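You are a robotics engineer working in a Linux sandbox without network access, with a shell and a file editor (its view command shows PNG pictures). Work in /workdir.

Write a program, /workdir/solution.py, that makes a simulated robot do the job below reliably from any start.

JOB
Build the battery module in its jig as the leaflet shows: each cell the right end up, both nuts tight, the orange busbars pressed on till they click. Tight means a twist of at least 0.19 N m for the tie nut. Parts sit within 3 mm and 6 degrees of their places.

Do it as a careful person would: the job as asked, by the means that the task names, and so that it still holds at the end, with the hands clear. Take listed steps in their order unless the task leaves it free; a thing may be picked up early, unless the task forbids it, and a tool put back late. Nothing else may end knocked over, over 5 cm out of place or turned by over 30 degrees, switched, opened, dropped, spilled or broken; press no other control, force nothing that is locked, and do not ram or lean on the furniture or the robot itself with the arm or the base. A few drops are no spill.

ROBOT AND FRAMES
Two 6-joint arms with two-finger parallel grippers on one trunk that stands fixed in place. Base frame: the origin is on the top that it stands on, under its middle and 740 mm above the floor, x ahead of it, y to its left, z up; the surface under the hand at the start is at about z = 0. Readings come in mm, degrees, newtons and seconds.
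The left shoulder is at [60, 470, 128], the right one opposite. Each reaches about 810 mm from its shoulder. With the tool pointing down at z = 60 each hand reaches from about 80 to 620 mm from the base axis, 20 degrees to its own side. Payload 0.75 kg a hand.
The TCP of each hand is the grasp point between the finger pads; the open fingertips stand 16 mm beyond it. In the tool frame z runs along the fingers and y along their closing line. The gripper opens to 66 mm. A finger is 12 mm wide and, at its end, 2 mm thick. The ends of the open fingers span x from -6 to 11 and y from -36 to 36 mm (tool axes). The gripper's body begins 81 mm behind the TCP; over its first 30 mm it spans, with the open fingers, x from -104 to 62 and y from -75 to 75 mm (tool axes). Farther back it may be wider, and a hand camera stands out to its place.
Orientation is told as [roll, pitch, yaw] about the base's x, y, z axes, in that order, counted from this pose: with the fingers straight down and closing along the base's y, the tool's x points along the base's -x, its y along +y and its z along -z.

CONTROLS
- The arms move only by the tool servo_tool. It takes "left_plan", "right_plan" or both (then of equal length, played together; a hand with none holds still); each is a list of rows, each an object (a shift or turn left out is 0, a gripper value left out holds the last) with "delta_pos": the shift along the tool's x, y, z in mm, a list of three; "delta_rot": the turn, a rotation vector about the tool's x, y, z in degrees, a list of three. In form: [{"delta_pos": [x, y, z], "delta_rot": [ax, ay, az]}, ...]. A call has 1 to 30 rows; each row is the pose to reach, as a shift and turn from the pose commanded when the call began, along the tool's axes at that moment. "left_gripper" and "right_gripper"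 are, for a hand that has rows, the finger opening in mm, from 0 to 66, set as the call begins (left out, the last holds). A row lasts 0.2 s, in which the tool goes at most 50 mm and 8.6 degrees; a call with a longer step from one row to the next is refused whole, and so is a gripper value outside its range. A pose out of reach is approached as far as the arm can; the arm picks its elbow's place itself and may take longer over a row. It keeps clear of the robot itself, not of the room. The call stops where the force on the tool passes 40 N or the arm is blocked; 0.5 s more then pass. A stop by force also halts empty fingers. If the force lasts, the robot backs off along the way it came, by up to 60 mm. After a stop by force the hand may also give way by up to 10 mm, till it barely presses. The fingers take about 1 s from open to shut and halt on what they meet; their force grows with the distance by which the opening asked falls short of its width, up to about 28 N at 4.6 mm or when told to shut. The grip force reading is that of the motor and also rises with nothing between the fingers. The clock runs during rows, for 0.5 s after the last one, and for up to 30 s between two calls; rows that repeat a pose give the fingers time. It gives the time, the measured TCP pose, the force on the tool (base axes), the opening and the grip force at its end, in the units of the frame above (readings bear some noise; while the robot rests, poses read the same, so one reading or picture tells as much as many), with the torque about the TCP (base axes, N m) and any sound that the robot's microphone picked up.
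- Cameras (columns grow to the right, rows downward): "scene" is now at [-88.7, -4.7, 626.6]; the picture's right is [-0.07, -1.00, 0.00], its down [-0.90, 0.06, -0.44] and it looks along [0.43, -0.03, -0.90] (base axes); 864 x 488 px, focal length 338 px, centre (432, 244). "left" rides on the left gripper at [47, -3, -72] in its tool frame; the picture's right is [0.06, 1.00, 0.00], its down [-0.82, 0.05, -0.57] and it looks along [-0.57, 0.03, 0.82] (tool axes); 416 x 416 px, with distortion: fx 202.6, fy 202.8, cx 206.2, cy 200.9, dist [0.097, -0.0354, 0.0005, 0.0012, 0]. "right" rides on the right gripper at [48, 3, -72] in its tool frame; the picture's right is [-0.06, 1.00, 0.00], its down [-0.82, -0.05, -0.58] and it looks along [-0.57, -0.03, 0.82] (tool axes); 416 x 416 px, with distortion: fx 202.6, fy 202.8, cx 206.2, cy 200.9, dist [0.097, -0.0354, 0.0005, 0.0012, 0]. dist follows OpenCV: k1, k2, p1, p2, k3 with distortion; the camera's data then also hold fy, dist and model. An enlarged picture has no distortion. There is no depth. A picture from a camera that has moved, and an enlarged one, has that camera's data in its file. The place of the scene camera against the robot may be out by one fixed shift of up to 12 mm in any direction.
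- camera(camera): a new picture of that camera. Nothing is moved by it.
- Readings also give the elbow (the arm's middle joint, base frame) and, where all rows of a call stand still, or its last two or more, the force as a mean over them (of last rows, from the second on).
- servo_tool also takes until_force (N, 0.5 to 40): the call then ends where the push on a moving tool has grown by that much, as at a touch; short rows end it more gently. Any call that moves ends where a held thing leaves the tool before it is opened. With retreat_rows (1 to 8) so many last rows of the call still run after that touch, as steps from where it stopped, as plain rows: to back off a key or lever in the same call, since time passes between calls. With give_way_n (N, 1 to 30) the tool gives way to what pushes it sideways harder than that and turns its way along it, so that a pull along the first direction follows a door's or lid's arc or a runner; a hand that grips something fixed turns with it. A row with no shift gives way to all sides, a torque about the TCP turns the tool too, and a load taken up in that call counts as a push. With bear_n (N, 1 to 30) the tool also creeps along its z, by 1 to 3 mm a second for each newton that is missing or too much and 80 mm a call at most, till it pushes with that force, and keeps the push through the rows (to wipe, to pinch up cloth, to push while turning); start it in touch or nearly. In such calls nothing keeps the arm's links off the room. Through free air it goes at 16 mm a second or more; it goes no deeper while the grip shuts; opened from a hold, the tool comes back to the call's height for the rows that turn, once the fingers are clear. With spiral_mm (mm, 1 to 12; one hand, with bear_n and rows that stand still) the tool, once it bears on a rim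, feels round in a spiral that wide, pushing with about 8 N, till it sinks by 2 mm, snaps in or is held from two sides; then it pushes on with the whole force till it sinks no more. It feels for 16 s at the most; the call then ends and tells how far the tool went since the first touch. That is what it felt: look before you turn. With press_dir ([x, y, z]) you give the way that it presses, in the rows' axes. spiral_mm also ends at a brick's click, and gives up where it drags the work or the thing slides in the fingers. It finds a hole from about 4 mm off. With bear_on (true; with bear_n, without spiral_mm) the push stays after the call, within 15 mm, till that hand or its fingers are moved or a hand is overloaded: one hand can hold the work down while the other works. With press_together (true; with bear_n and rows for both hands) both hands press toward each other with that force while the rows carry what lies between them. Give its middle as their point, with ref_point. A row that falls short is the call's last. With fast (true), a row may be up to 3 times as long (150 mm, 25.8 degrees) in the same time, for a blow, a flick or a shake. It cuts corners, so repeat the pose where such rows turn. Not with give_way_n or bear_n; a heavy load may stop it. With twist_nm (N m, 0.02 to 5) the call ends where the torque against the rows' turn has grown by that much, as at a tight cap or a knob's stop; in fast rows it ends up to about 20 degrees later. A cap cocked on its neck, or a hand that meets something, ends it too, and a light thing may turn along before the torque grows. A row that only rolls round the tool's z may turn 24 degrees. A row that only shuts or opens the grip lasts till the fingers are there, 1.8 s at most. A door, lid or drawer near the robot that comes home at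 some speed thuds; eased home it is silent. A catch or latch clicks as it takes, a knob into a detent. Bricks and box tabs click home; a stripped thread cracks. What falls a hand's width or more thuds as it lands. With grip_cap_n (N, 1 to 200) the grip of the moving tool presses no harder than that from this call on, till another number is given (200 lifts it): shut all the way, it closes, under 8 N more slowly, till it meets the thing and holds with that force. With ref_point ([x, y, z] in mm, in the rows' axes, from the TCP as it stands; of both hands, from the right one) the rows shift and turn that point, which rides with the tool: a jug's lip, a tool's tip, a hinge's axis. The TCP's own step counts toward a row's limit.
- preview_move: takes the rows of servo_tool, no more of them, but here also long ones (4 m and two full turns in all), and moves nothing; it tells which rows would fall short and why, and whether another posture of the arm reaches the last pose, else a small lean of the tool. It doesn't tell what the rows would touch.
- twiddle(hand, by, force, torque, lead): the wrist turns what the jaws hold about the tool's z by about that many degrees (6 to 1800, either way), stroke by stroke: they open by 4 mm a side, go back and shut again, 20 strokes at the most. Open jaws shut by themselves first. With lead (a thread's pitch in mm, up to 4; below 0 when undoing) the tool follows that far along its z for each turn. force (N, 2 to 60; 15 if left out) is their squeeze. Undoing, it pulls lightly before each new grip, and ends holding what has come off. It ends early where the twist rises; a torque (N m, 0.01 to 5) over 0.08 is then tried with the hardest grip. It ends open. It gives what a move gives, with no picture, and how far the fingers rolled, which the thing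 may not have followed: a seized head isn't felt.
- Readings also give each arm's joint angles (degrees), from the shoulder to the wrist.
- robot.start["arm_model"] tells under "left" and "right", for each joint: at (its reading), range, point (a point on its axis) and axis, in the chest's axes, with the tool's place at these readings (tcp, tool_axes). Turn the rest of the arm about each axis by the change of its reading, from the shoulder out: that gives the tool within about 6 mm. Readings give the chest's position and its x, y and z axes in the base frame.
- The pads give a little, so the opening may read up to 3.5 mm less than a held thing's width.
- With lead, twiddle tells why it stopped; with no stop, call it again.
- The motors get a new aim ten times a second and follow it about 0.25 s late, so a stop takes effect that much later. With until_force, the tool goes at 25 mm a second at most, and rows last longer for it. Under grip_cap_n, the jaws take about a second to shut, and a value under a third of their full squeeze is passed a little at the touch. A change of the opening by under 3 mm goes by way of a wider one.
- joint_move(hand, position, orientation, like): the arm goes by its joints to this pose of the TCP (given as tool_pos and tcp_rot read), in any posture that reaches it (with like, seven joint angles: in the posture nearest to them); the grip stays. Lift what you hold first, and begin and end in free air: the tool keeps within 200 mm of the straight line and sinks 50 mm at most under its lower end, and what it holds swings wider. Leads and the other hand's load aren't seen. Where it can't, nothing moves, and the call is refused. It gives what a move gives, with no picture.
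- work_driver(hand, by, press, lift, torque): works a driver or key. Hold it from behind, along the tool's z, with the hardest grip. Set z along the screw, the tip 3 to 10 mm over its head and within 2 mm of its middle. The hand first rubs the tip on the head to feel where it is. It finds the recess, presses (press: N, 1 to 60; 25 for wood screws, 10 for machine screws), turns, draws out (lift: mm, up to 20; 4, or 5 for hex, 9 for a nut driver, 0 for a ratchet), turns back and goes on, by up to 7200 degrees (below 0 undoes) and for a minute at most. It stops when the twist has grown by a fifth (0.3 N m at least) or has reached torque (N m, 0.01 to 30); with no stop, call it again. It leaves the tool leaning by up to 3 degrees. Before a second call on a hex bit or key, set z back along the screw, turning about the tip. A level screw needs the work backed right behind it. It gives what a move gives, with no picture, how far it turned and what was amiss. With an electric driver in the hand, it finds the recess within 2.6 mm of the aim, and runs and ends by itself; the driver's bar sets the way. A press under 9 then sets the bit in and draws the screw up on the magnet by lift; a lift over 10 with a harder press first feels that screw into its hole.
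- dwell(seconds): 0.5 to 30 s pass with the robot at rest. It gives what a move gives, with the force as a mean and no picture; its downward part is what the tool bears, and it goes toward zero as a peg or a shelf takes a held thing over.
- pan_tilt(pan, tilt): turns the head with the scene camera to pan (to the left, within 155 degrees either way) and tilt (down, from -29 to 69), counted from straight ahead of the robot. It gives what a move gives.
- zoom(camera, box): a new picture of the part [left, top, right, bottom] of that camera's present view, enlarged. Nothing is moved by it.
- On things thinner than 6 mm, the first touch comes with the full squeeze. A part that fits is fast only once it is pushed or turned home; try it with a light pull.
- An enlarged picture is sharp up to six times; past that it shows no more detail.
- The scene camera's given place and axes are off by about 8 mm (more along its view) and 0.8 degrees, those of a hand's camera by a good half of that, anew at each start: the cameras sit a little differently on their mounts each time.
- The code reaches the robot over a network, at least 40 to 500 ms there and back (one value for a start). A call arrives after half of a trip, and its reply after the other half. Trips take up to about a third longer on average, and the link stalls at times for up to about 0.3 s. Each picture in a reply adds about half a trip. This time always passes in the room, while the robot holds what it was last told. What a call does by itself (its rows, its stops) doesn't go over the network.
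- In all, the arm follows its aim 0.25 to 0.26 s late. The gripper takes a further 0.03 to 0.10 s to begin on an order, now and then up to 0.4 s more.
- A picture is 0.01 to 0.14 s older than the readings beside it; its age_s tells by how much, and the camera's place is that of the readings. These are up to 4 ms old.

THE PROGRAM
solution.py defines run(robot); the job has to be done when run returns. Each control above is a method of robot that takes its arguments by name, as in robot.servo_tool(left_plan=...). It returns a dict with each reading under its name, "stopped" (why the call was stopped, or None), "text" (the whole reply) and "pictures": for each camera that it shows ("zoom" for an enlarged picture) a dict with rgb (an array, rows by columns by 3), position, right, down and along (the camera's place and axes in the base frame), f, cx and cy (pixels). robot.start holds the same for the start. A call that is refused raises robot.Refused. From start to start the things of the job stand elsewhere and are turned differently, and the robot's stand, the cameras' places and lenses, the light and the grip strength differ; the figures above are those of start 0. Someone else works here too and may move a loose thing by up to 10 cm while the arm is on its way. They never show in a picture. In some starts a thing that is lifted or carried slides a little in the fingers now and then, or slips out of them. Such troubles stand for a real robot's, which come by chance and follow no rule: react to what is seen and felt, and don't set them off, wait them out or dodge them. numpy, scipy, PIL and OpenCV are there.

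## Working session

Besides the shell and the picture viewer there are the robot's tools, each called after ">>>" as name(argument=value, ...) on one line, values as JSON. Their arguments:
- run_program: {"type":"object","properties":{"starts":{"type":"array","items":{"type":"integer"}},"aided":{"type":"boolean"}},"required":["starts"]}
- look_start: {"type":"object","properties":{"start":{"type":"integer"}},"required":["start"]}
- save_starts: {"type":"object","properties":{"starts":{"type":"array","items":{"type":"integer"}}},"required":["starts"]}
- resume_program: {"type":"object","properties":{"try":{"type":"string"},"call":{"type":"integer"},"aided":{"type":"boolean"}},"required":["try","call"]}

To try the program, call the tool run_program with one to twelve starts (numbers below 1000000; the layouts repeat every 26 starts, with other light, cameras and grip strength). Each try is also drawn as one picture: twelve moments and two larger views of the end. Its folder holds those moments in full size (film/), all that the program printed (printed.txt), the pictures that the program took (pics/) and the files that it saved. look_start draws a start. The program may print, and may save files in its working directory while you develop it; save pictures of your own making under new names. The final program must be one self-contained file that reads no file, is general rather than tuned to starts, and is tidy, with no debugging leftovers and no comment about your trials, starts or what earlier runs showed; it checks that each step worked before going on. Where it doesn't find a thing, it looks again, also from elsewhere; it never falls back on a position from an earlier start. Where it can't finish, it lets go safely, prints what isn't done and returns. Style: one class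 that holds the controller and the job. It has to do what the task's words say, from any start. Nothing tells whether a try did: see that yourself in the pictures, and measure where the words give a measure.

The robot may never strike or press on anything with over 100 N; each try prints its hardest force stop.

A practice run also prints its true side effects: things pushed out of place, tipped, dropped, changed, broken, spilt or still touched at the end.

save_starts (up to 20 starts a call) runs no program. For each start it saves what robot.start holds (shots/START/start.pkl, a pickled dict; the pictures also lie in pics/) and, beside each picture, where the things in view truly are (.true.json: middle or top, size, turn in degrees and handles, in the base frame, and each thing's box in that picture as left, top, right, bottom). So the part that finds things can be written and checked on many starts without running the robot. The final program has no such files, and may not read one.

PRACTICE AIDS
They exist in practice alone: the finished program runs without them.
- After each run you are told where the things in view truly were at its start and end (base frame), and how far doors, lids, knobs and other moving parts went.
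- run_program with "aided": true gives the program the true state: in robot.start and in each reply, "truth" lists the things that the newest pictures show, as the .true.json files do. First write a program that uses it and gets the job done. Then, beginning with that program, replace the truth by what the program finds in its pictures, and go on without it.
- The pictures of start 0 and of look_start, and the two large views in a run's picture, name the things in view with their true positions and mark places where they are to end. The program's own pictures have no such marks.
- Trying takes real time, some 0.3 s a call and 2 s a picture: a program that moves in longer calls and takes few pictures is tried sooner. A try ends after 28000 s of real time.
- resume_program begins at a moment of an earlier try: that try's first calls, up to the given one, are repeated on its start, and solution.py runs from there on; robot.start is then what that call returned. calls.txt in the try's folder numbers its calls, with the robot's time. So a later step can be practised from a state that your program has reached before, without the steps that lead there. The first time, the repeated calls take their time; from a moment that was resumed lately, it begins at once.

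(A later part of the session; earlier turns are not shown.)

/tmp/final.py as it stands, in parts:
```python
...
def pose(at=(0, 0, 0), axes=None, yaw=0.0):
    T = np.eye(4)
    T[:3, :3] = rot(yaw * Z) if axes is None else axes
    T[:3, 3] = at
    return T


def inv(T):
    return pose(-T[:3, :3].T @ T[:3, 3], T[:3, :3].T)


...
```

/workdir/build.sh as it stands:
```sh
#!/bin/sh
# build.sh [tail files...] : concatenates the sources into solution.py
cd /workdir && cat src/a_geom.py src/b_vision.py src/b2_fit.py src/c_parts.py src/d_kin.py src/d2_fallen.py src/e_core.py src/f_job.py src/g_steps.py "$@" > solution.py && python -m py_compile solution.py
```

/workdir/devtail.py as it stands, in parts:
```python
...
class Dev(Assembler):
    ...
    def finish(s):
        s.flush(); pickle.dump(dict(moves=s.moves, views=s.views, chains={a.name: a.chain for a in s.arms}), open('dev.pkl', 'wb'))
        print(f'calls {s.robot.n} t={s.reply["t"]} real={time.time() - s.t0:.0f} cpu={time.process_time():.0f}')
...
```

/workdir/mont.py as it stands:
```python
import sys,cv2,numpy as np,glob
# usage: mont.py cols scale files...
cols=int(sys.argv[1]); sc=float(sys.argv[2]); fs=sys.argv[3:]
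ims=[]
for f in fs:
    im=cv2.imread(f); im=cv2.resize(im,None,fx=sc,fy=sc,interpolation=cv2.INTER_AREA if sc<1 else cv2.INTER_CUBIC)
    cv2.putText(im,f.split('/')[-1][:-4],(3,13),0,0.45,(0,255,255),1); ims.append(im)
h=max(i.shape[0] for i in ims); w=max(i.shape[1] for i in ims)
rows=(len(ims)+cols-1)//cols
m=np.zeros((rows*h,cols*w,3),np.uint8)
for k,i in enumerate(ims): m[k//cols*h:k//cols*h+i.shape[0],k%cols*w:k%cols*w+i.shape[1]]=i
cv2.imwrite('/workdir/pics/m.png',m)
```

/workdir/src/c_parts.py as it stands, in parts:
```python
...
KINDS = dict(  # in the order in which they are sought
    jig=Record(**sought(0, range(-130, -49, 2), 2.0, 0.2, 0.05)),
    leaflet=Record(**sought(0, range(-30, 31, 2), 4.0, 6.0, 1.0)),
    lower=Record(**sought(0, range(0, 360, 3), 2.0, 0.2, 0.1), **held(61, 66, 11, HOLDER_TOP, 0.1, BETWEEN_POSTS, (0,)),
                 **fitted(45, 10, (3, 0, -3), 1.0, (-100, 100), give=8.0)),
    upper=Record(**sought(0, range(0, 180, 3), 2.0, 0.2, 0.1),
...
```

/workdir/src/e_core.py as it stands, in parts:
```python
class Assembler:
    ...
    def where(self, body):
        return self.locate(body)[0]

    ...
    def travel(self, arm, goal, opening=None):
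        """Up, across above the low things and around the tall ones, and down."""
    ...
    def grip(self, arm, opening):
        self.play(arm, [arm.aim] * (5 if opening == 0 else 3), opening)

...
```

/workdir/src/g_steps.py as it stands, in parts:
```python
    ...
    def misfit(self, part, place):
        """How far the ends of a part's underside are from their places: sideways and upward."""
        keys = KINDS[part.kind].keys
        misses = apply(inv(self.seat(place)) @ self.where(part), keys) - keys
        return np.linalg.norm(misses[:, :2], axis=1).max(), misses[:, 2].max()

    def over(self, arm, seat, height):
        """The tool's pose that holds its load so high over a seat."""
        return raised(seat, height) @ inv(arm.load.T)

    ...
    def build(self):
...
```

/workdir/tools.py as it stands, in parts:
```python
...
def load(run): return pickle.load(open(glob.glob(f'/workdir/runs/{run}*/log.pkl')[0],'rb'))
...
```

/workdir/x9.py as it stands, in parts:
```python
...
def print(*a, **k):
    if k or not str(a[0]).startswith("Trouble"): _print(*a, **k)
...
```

```bash
cd /workdir && grep -v "sees \(plus\|minus\|jig\|lower\|nut\|leaf\)" runs/065_start312/log.txt | cut -c1-170 | head -120; ls runs/065_start312/v | head -20
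```

```text
[830] ** choice busbar left 1.2 0.5 180 [ 1.08 -0.   28.25 -0.   -8.   -0.  ]
[833] l move to [392.6  51.   96.6] err=[-0.4   0.97 -1.16 -0.1   0.08  0.  ] F=[1.5, -1.7, 3.2] g=46.9 
[834]    l sees busbar29 ok n=138 share=0.96 surp=1.4 step=[-0.36 -0.14 -0.11  0.31 -0.03 -0.23]
[834]    l sees busbar30 ok n=119 share=0.95 surp=1.9 step=[-0.1  -0.17  1.19 -0.08  0.04 -0.02]
[834]    l sees busbar31 ok n=138 share=0.98 surp=3.6 step=[-0.75 -0.18  0.3   0.39  0.07  0.01]
[835] l move to [393.3  52.   51.3] err=[ 0.82  1.97 -1.11  0.04 -0.15  0.16] F=[2.0, -2.7, 3.9] g=46.9 
[836]    l sees busbar29 ok n=129 share=0.99 surp=1.7 step=[ 0.2   0.24 -0.41  0.24 -0.19  0.11]
[836]    l sees busbar30 ok n=119 share=0.95 surp=1.2 step=[-0.04 -0.06  0.49 -0.22  0.04 -0.02]
[836]    l sees busbar31 ok n=118 share=0.91 surp=2.9 step=[-0.75 -0.17  0.09 -0.03  0.07  0.07]
[837] l move to [392.5  50.7  51.4] err=[ 0.15  0.77 -0.99  0.22  0.21  0.  ] F=[-7.0, 8.5, -0.4] g=46.9 
[838] l move (contact) to [391.2  49.5  31.6] err=[-1.11 -0.47 -0.74  0.13  0.19 -0.15] F=[2.0, -1.4, 4.1] g=46.9 
[839] l move to [392.5  50.3  32.5] err=[ 0.12  0.33  0.17 -0.03  0.04  0.05] F=[7.2, -8.2, -2.6] g=46.9 
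[840] ** gripped 35.1 21.1 [ 0.73  0.93  0.98 -0.12  0.03  0.35]
[841] l move (contact) to [392.3  50.7  78.3] err=[-0.8  -0.21 -0.1   0.06  0.23 -0.25] F=[0.0, 0.3, -6.0] g=35.1 
[842]    l sees busbar29 ok n=69 share=0.98 surp=1.1 step=[ 0.78 -0.1  -0.69 -0.32 -0.09  0.39]
[842]    l sees busbar31 ok n=95 share=1.00 surp=3.5 step=[-1.11 -0.45 -0.05 -0.16 -0.01 -0.16]
[842] ** in hand [ 4.28 -0.06 29.61 -0.1   7.79 -0.03] 35.1
[843] l move to [275.3   7.4 137.9] err=[ 0.5  -3.69 -5.49  0.4   0.28 -0.1 ] F=[2.5, -3.8, 2.9] g=35.1 
[844]    l sees busbar29 ok n=89 share=0.97 surp=1.6 step=[ 0.04  0.01 -0.35  1.09 -0.04 -0.05]
[844]    l sees upper15 ok n=197 share=0.73 surp=1.5 step=[0.   0.24 0.63 0.03 0.   0.  ]
[844] ** in hand [ 4.37 -0.04 29.93 -0.14  8.86  0.01] 35.1
[845] l move to [273.1  10.6 142.3] err=[-1.8  -0.99 -1.6   0.23  0.16 -0.12] F=[5.8, -12.4, 1.7] g=35.1 
[846] l move (contact) to [274.2   8.1 130.9] err=[-0.77 -3.48  7.97 -0.99 -0.41 -0.27] F=[3.7, -8.3, 14.0] g=35.1 
[847]    l sees busbar29 NO n=89 share=0.67 surp=6.7 step=[ 0.27  1.23  1.24  3.58 -0.33 -0.56]
[847]    l sees upper15 ok n=196 share=0.76 surp=1.4 step=[0.08 0.15 0.18 0.14 0.04 0.06]
[848]    l sees busbar29 ok n=89 share=1.00 surp=1.7 step=[ 0.33  1.93  0.54  7.61 -0.78 -0.55]
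[848]    l sees upper15 ok n=197 share=0.75 surp=1.5 step=[0.13 0.09 0.21 0.1  0.02 0.09]
[848] ** in hand [ 6.18  0.28 29.06 -0.84 16.47  0.67] 35.1
[849] l move to [274.4  13.6 133.3] err=[-0.63 -0.03 11.02 -1.26 -0.64 -0.07] F=[3.6, -10.0, 5.9] g=35.1 
[850] l move to [274.9  13.2 133.1] err=[-0.14 -0.44 10.83 -1.36 -0.65  0.02] F=[-2.7, 4.6, 6.7] g=35.1 
[851] l move to [276.3  11.2 132.2] err=[ 1.26 -2.44  9.93 -1.07 -0.65 -0.28] F=[-2.2, 6.2, 6.8] g=35.1 
[852] l move to [276.8  10.7 131.2] err=[ 1.75 -2.94  8.93 -1.46 -0.55 -0.11] F=[4.6, -8.0, 16.6] g=35.1 
[852] ** MISHAP a busbar something is in the way of the left hand
[853] l move to [334.  440.  225.4] err=[ 2.65  0.17 -4.56  0.19  0.72 -0.25] F=[6.9, -1.9, 1.6] g=34.9 
[854] ** aside [ 136. -138.    0.] 0.03464970038491517 160 0
[856] l move to [ 136.3 -133.4   47. ] err=[ 0.41  2.27 -7.64  1.06  0.16 -0.1 ] F=[0.3, -3.5, 2.7] g=34.9 
[857]    l sees busbar29 NO n=89 share=0.52 surp=7.8 step=[ 0.71  1.03 -0.71 -0.26  0.11  0.73]
[858] l move to [ 135.7 -134.    48.3] err=[-0.2   1.66 -6.34  0.66  0.12 -0.01] F=[1.3, -5.9, -3.2] g=34.9 
[859] l move to [ 135.7 -136.1   55.9] err=[-0.2  -0.44  1.26 -0.14  0.05 -0.11] F=[0.6, -14.7, -0.8] g=34.9 
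[860] l move (contact) to [ 136.  -136.4   31.5] err=[ 0.05 -0.75  5.83 -0.72 -0.12 -0.  ] F=[0.4, -8.4, 14.4] g=34.9 
[862] l move (contact) to [ 136.2 -134.1   73.6] err=[ 0.12  1.79 -2.25  0.1   0.03  0.17] F=[-0.2, 0.8, -4.3] g=49.9 
[862] ** MISHAP a busbar it was set down and needs a new look
[864] l move (contact) to [ 136.6 -135.   104.4] err=[ 0.66 -0.64 -0.38 -0.1  -0.    0.2 ] F=[0.0, 2.2, -5.3] g=60.1 
[866] l move to [332.9 438.3 227.5] err=[ 1.72 -1.54 -2.43  0.28 -0.03 -0.02] F=[7.0, -1.7, 1.3] g=60.1 
[875]    s sees busbar30 ok n=127 share=0.98 surp=1.5 step=[ 1.93 -0.29 -2.22 -0.04  0.16 -0.03]
[875]    s sees busbar30 ok n=16 share=1.00 surp=1.3 step=[ 0.78  0.46 -0.34 -0.01 -0.    0.01]
[875]    s sees busbar30 ok n=127 share=0.98 surp=1.3 step=[ 1.7  -0.29 -2.14 -0.06  0.09 -0.06]
[875]    s sees busbar31 ok n=127 share=0.96 surp=1.1 step=[ 1.17 -0.05 -1.43 -0.03  0.12 -0.04]
[875]    s sees busbar31 ok n=127 share=0.97 surp=0.9 step=[ 0.79 -0.13 -1.21 -0.03  0.08 -0.04]
[875]    s sees busbar29 ok n=133 share=1.00 surp=2.3 step=[ 3.99 -1.56 -5.61  0.31  0.93  0.9 ]
[875]    s sees busbar29 ok n=133 share=1.00 surp=5.5 step=[ 1.96 16.42 -5.55 -0.09  0.9   0.82]
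[875]    s sees busbar29 ok n=133 share=1.00 surp=5.3 step=[-14.31  -3.3   -5.02  -0.06   0.9    6.82]
[875]    s sees busbar29 NO n=133 share=0.23 surp=4.2 step=[  2.61 -13.82  -1.59  -0.88   3.68   0.82]
[875] found busbar 1.99 [ 132. -138.    5.] 96
[875]    s sees busbar29 ok n=133 share=1.00 surp=2.3 step=[ 3.99 -1.56 -5.61  0.31  0.93  0.9 ]
[875] ** choice busbar right 1.4 0.5 180 [ -1.08   0.    28.25  12.56  -0.   179.56]
[877] r move to [404.4 -28.6  97.2] err=[-0.16 -1.23 -0.29 -0.31  0.32  0.09] F=[1.6, 1.7, 2.8] g=46.9 
[878]    r sees busbar31 ok n=138 share=0.97 surp=1.1 step=[-0.46  0.   -0.19 -0.27  0.05  0.02]
[879] r move to [404.3 -28.2  51.2] err=[ 0.4  -0.92 -1.31 -0.37  0.11 -0.05] F=[2.5, 1.9, 3.9] g=46.9 
[880]    r sees busbar31 ok n=136 share=1.00 surp=1.7 step=[ 0.02  0.01  0.44 -0.22 -0.32 -0.08]
[881] r move to [403.5 -27.8  50. ] err=[-0.19 -0.49 -2.58 -0.31  0.05  0.09] F=[5.3, 7.3, -2.6] g=46.9 
[882] r move to [404.1 -25.9  54.6] err=[ 0.41  1.41  2.02  0.2  -0.02 -0.22] F=[-0.5, 1.0, -5.3] g=46.9 
[883] r move to [404.1 -26.6  56. ] err=[ 0.41  0.72  3.42  0.21 -0.32 -0.27] F=[5.1, 5.9, -2.2] g=46.9 
[884] r move to [402.9 -28.4  51.1] err=[-0.79 -1.07 -1.48 -0.11 -0.05 -0.33] F=[1.6, 2.9, 4.1] g=46.9 
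[885] r move to [403.7 -26.5  51.6] err=[ 0.02  0.83 -0.99 -0.03  0.15  0.1 ] F=[-9.8, -12.5, -0.6] g=46.9 
[886] r move (contact) to [404.1 -26.7  32.3] err=[ 0.42  0.6  -0.3   0.09 -0.04  0.15] F=[2.4, 2.7, 3.1] g=46.9 
[887] ** gripped 35.0 21.0 [ 0.02  0.44 -1.2   0.17 -0.15  0.14]
[888] r move (contact) to [404.3 -27.2  77.8] err=[ 0.62 -0.33  1.42 -0.11 -0.12 -0.1 ] F=[-0.4, -0.4, -6.4] g=35.0 
[889]    r sees busbar31 ok n=95 share=1.00 surp=1.2 step=[-0.04 -0.05 -0.75 -0.75  0.75  0.43]
[889] ** in hand [  5.48   0.23  27.28  13.76   1.62 179.26] 35.0
[890] r move to [276.6  13.9 140.1] err=[ 1.85  1.2  -1.21  0.01  0.13  0.28] F=[0.6, -0.6, 1.1] g=35.0 
[891]    r sees busbar31 ok n=97 share=1.00 surp=1.5 step=[ 0.25  0.15 -0.13 -0.17 -0.45 -0.11]
[891]    r sees upper15 ok n=60 share=0.73 surp=2.5 step=[-0.89 -0.02  1.04 -0.03  0.4  -0.26]
[891] ** in hand [  5.37   0.05  27.42  14.     0.94 179.33] 35.0
[892] r move to [274.2  12.9 144. ] err=[-0.42  0.57  2.39  0.17 -0.07 -0.1 ] F=[5.8, 13.7, 1.4] g=35.0 
[893] r move (contact) to [275.6  12.5 128.4] err=[ 0.99  0.14  7.7   0.65 -0.3  -0.24] F=[1.5, 4.2, 17.1] g=35.0 
[894]    r sees busbar31 NO n=97 share=0.99 surp=7.3 step=[ 0.19  1.47  0.02  4.99 -0.43 -0.57]
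[894]    r sees upper15 ok n=55 share=0.84 surp=1.4 step=[ 0.07 -0.04 -0.52  0.1   0.1   0.09]
[895]    r sees busbar31 ok n=97 share=0.99 surp=1.8 step=[ 0.28  1.55  0.22  5.87 -0.79 -0.86]
[895]    r sees upper15 ok n=55 share=0.87 surp=0.8 step=[-0.05 -0.11  0.04  0.07  0.09  0.04]
[895] ** in hand [   3.8    -0.22   27.46   -4.81    0.37 -179.22] 35.0
[896] r move to [275.7  15.1 129.5] err=[ 1.07  1.52  9.18  1.09 -0.48  0.11] F=[-7.5, -13.6, 4.0] g=35.0 
[897] r move to [275.7  14.8 129.2] err=[ 1.07  1.22  8.9   1.08 -0.46 -0.1 ] F=[-1.5, -1.9, 14.0] g=35.0 
[897] ** MISHAP a busbar something is in the way of the right hand
[898] r move to [ 334.2 -438.7  224.8] err=[ 4.13  1.3  -5.45 -0.3   0.5  -0.06] F=[7.0, 1.6, 2.5] g=35.0 
[899] ** aside [  88. -234.    0.] 0.0681857107509922 135 0
[901] r move to [  90.5 -234.5   49.9] err=[ 2.32 -2.77 -2.66 -0.27  0.24 -0.12] F=[0.4, 0.1, 4.0] g=35.0 
[902]    r sees busbar31 ok n=95 share=1.00 surp=4.2 step=[-0.08  0.32 -0.16  0.89 -0.41 -0.13]
[903] r move to [  89.6 -232.9   50.7] err=[ 1.31 -1.34 -2.03 -0.05 -0.03 -0.15] F=[-0.3, -6.5, -1.4] g=35.0 
[904] r move to [  89.5 -233.7   51.7] err=[ 1.11 -2.14 -1.03 -0.42  0.15 -0.05] F=[0.6, -1.3, -6.3] g=35.0 
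[905] r move to [  88.5 -231.4   52.9] err=[ 0.11  0.16  0.17 -0.15 -0.01 -0.15] F=[0.3, -1.2, -3.6] g=35.0 
[906] r move (contact) to [  88.2 -230.9   25.7] err=[-0.18  0.7   1.95  0.05 -0.02 -0.11] F=[0.6, -0.8, 13.5] g=35.0 
[908] r move (contact) to [  87.8 -230.6   69.5] err=[ 0.53 -1.32 -1.03 -0.57  0.14 -0.13] F=[0.5, 1.2, -7.0] g=50.1 
[909] r move to [ 328.5 -435.6  229.5] err=[-1.53  4.37 -0.52 -0.25 -0.04 -0.09] F=[-4.5, -0.4, -5.0] g=50.1 
[918]    s sees busbar30 ok n=127 share=0.97 surp=1.5 step=[ 2.13 -0.31 -2.33 -0.04  0.12 -0.05]
[918]    s sees busbar30 ok n=16 share=1.00 surp=1.4 step=[ 0.83  0.46 -0.32 -0.01  0.    0.01]
[918]    s sees busbar30 ok n=127 share=0.98 surp=1.2 step=[ 1.53 -0.24 -1.89 -0.05  0.07 -0.07]
[918]    s sees busbar31 ok n=133 share=1.00 surp=2.3 step=[ 6.02 -3.33 -2.87  0.03  0.02  0.91]
[918]    s sees busbar31 ok n=133 share=1.00 surp=2.4 step=[ 6.14 -3.54 -3.17  0.03  0.02  0.97]
[918]    s sees busbar31 ok n=133 share=1.00 surp=2.3 step=[ 5.9  -3.31 -2.73  0.05 -0.02  0.97]
[918]    s sees busbar31 ok n=117 share=1.00 surp=2.4 step=[ 5.97 -3.32 -2.82  0.07  0.07  1.14]
[918]    s sees busbar29 ok n=133 share=1.00 surp=1.8 step=[ 1.47 -0.89 -4.33 -0.27 -0.24  0.01]
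[918]    s sees busbar29 ok n=133 share=1.00 surp=1.8 step=[ 1.52 -0.99 -4.55 -0.11 -0.04  0.01]
[918]    s sees busbar29 ok n=93 share=1.00 surp=1.4 step=[ 0.96 -0.49 -3.18 -0.17 -0.04 -0.11]
[918]    s sees busbar29 ok n=133 share=1.00 surp=1.8 step=[ 1.39 -0.85 -4.25 -0.28 -0.23 -0.07]
[918] ** choice busbar right 1.6 0.5 180 [ -1.08   0.    28.25  12.56  -0.   179.56]
[920] r move to [ 415.7 -107.9   97.1] err=[-0.68 -1.   -0.74 -0.37  0.02 -0.3 ] F=[2.4, 1.5, 4.3] g=47.0 
[921]    r sees busbar30 ok n=138 share=0.97 surp=1.2 step=[-0.24  0.44 -0.1  -0.22 -0.05 -0.19]
[922] r move to [ 414.  -105.7   52.2] err=[-2.05  0.7  -0.68 -0.13  0.09  0.16] F=[2.3, 1.3, 2.6] g=47.0 
[923]    r sees busbar30 ok n=130 share=0.98 surp=1.8 step=[-0.02  0.16  0.02 -0.26 -0.3   0.14]
[924] r move to [ 415.6 -105.8   52.7] err=[-0.14  0.31 -0.2   0.   -0.11 -0.25] F=[-7.8, -6.8, -0.9] g=47.0 
[925] r move (contact) to [ 416.  -104.6   33.3] err=[ 0.24  1.5   0.48  0.11  0.01 -0.16] F=[1.5, 1.9, 3.1] g=47.0 
[926] r move to [ 416.4 -104.8   35.9] err=[ 0.65  1.31  2.96  0.21 -0.39 -0.02] F=[8.6, 6.3, -1.1] g=47.0 
[927] r move to [ 414.9 -105.7   31.6] err=[-0.85  0.41 -1.25 -0.13  0.18  0.08] F=[0.2, 0.8, 2.8] g=47.0 
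[928] r move to [ 415.2 -105.9   31.6] err=[-0.65  0.21 -1.25 -0.33  0.07 -0.34] F=[-1.3, -1.7, -4.4] g=47.0 
[929] ** gripped 34.8 21.6 [-0.14  0.74 -0.03 -0.21 -0.14 -0.27]
[930] r move (contact) to [ 416.5 -105.8   78.4] err=[ 0.86 -0.49  0.54 -0.24  0.05 -0.06] F=[0.0, -1.8, -5.2] g=34.8 
[931]    r sees busbar30 ok n=92 share=1.00 surp=1.4 step=[-0.27 -0.05 -0.3  -0.81  1.42  0.26]
[931] ** in hand [  5.7    0.29  27.99  13.09   2.59 179.08] 34.8
[932] r move to [274.8  12.6 143.7] err=[ 0.26 -0.34  1.63 -0.09  0.22 -0.04] F=[0.8, 2.4, 3.6] g=34.8 
0834.jpg
0836.jpg
0842.jpg
0844.jpg
0847.jpg
0848.jpg
0854.jpg
0857.jpg
0867.jpg
0868.jpg
0869.jpg
0870.jpg
0871.jpg
0872.jpg
0873.jpg
0874.jpg
0875.jpg
0878.jpg
0880.jpg
0889.jpg
```

```bash
cd /workdir && python mont.py 2 0.9 runs/065_start312/v/0844.jpg runs/065_start312/v/0848.jpg runs/065_start312/v/0871.jpg runs/065_start312/v/0895.jpg; cat runs/065_start312/replies.txt | head -20 | cut -c1-300; sed -n 1,12p runs/064_start312/replies.txt | cut -c1-200;  awk '$1>=820 && $1<=900' runs/064_start312/replies.txt | cut -c1-300
```

```text
584 servo_tool stopped in row 10 (right hand): the torque grew by the amount asked; the commanded pose is now the measured one ['stopped in row 10 (right hand): the torque grew by the amount asked; th
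599 servo_tool stopped in row 7 (right hand): the torque grew by the amount asked; the commanded pose is now the measured one ['stopped in row 7 (right hand): the torque grew by the amount asked; the 
618 servo_tool stopped in row 8 (right hand): the held thing left the tool; the commanded pose is now the measured one ['stopped in row 8 (right hand): the held thing left the tool; the commanded pose
816 servo_tool stopped in row 4 (left hand): the torque grew by the amount asked; the commanded pose is now the measured one ['stopped in row 4 (left hand): the torque grew by the amount asked; the co
```

View /workdir/pics/m.png

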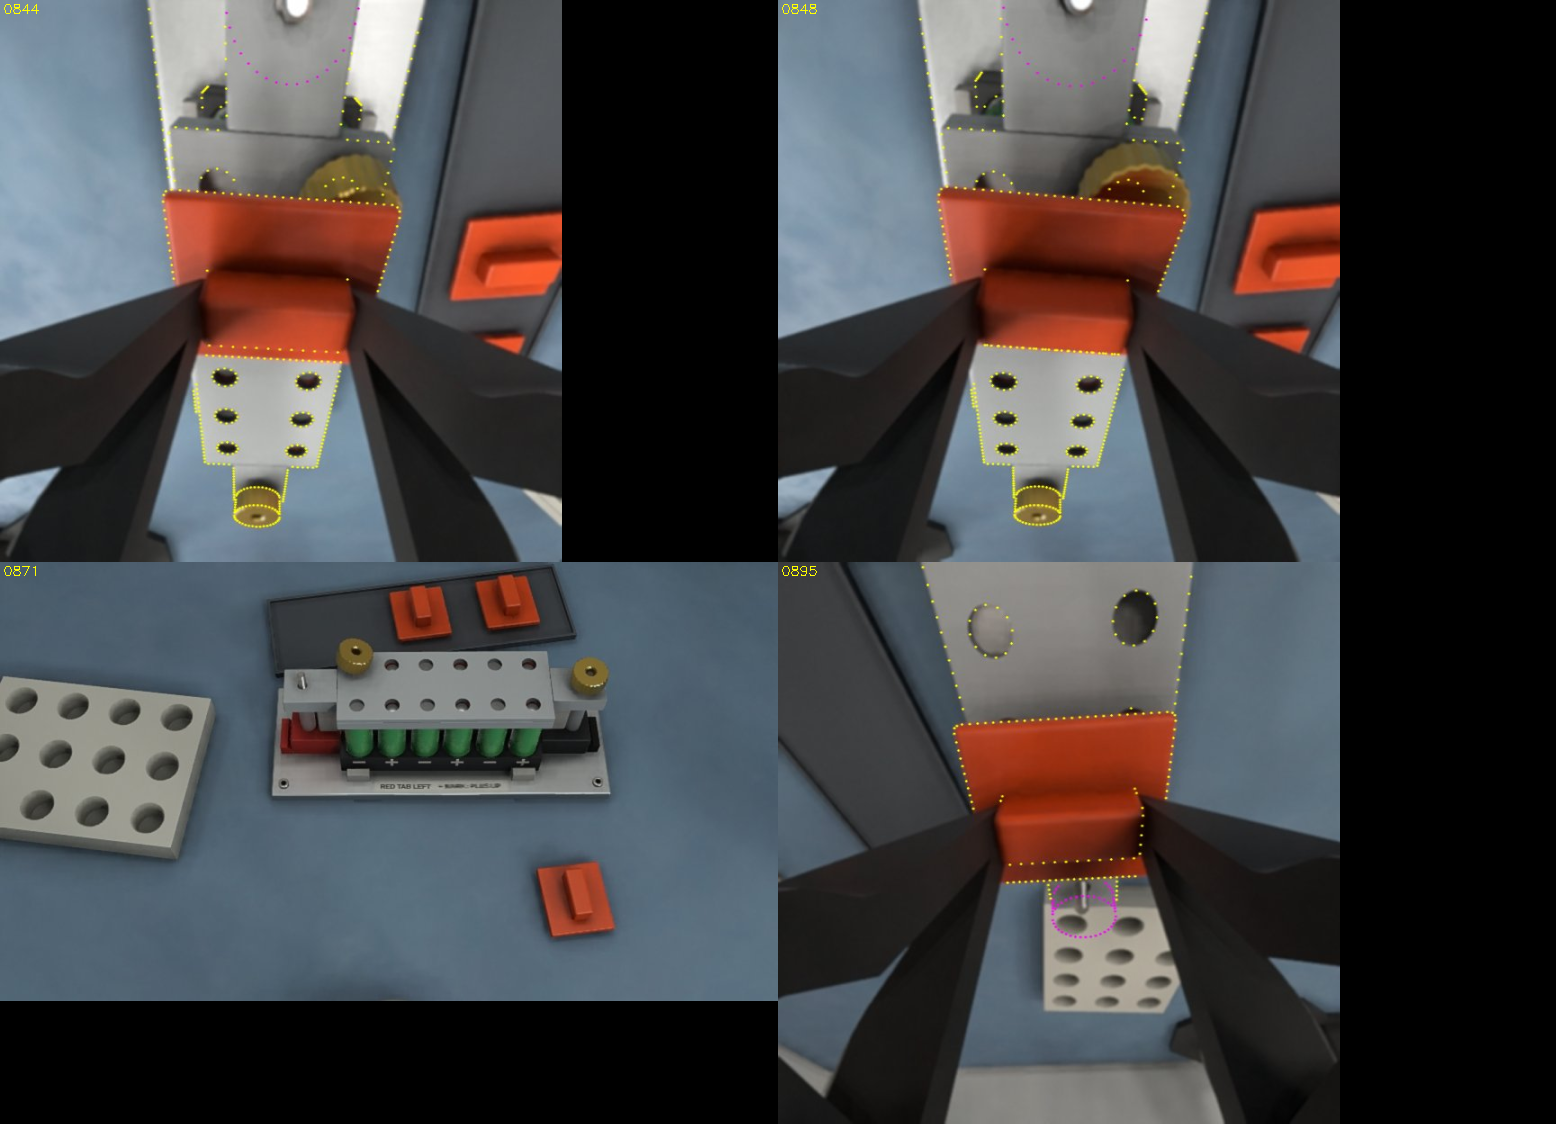

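```bash
cd /workdir && cat > x15.py <<'E'


class Dropper(Dev):
    """drops big parts and busbars once each, near their places"""
    def __init__(s, robot):
        super().__init__(robot)
        s.rng = np.random.default_rng(int(abs(robot.start['left_tool_pos'][0] * 1000 + robot.start['pictures']['scene']['rgb'].mean() * 1000)))
        s.plan = dict(lower=[s.rng.choice(['way', 'approach', 'mouth'])], plate=[s.rng.choice(['mouth', 'in'])],
                      upper=[s.rng.choice(['way', 'approach', 'mouth'])], busbar=[s.rng.choice(['way', 'approach', 'mouth', None]) for _ in range(2)] + ['way'])
        s.stage = None
    def drop(s, arm):
        s.stage = None
        print('drop', arm.load.kind, (inv(s.seat(s.todo[0])) @ s.where(arm.load))[:3, 3].round(), 'call', s.robot.n)
        s.grip(arm, min(66, arm.opening + 5)); s.grip(arm, 0)
        raise RuntimeError('dropped on purpose')
    def feed_in(s, arm, place):
        key = (len(s.todo))
        done = vars(s).setdefault('dropped', set())
        s.stage = None
        if key not in done and s.plan.get(place.kind):
            done.add(key); s.stage = s.plan[place.kind].pop(0)
        if s.stage == 'way':
            spec = KINDS[place.kind]
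            off = s.rng.normal(size=2) * (14, 8)
            seat = s.seat(place) @ pose((*off, 0), yaw=s.rng.normal() * 8)
            s.travel(arm, s.over(arm, seat, spec.approach + s.rng.uniform(0, 15)))
            s.drop(arm)
        super().feed_in(arm, place)
    def line_up(s, arm, place, height, tolerance):
        if s.stage == 'approach': s.drop(arm)
        super().line_up(arm, place, height, tolerance)
        if s.stage == 'mouth' and tolerance < 2: s.drop(arm)
    def check_load(s, arm, place=None):
        if s.stage == 'in' and place and s.misfit(arm.load, place)[1] < 45: s.drop(arm)
        super().check_load(arm, place)
def run(robot):
    s = Dropper(robot)
    try: s.build()
    finally: s.finish()
E
./build.sh devtail.py x15.py
```

```text
(no output)
```

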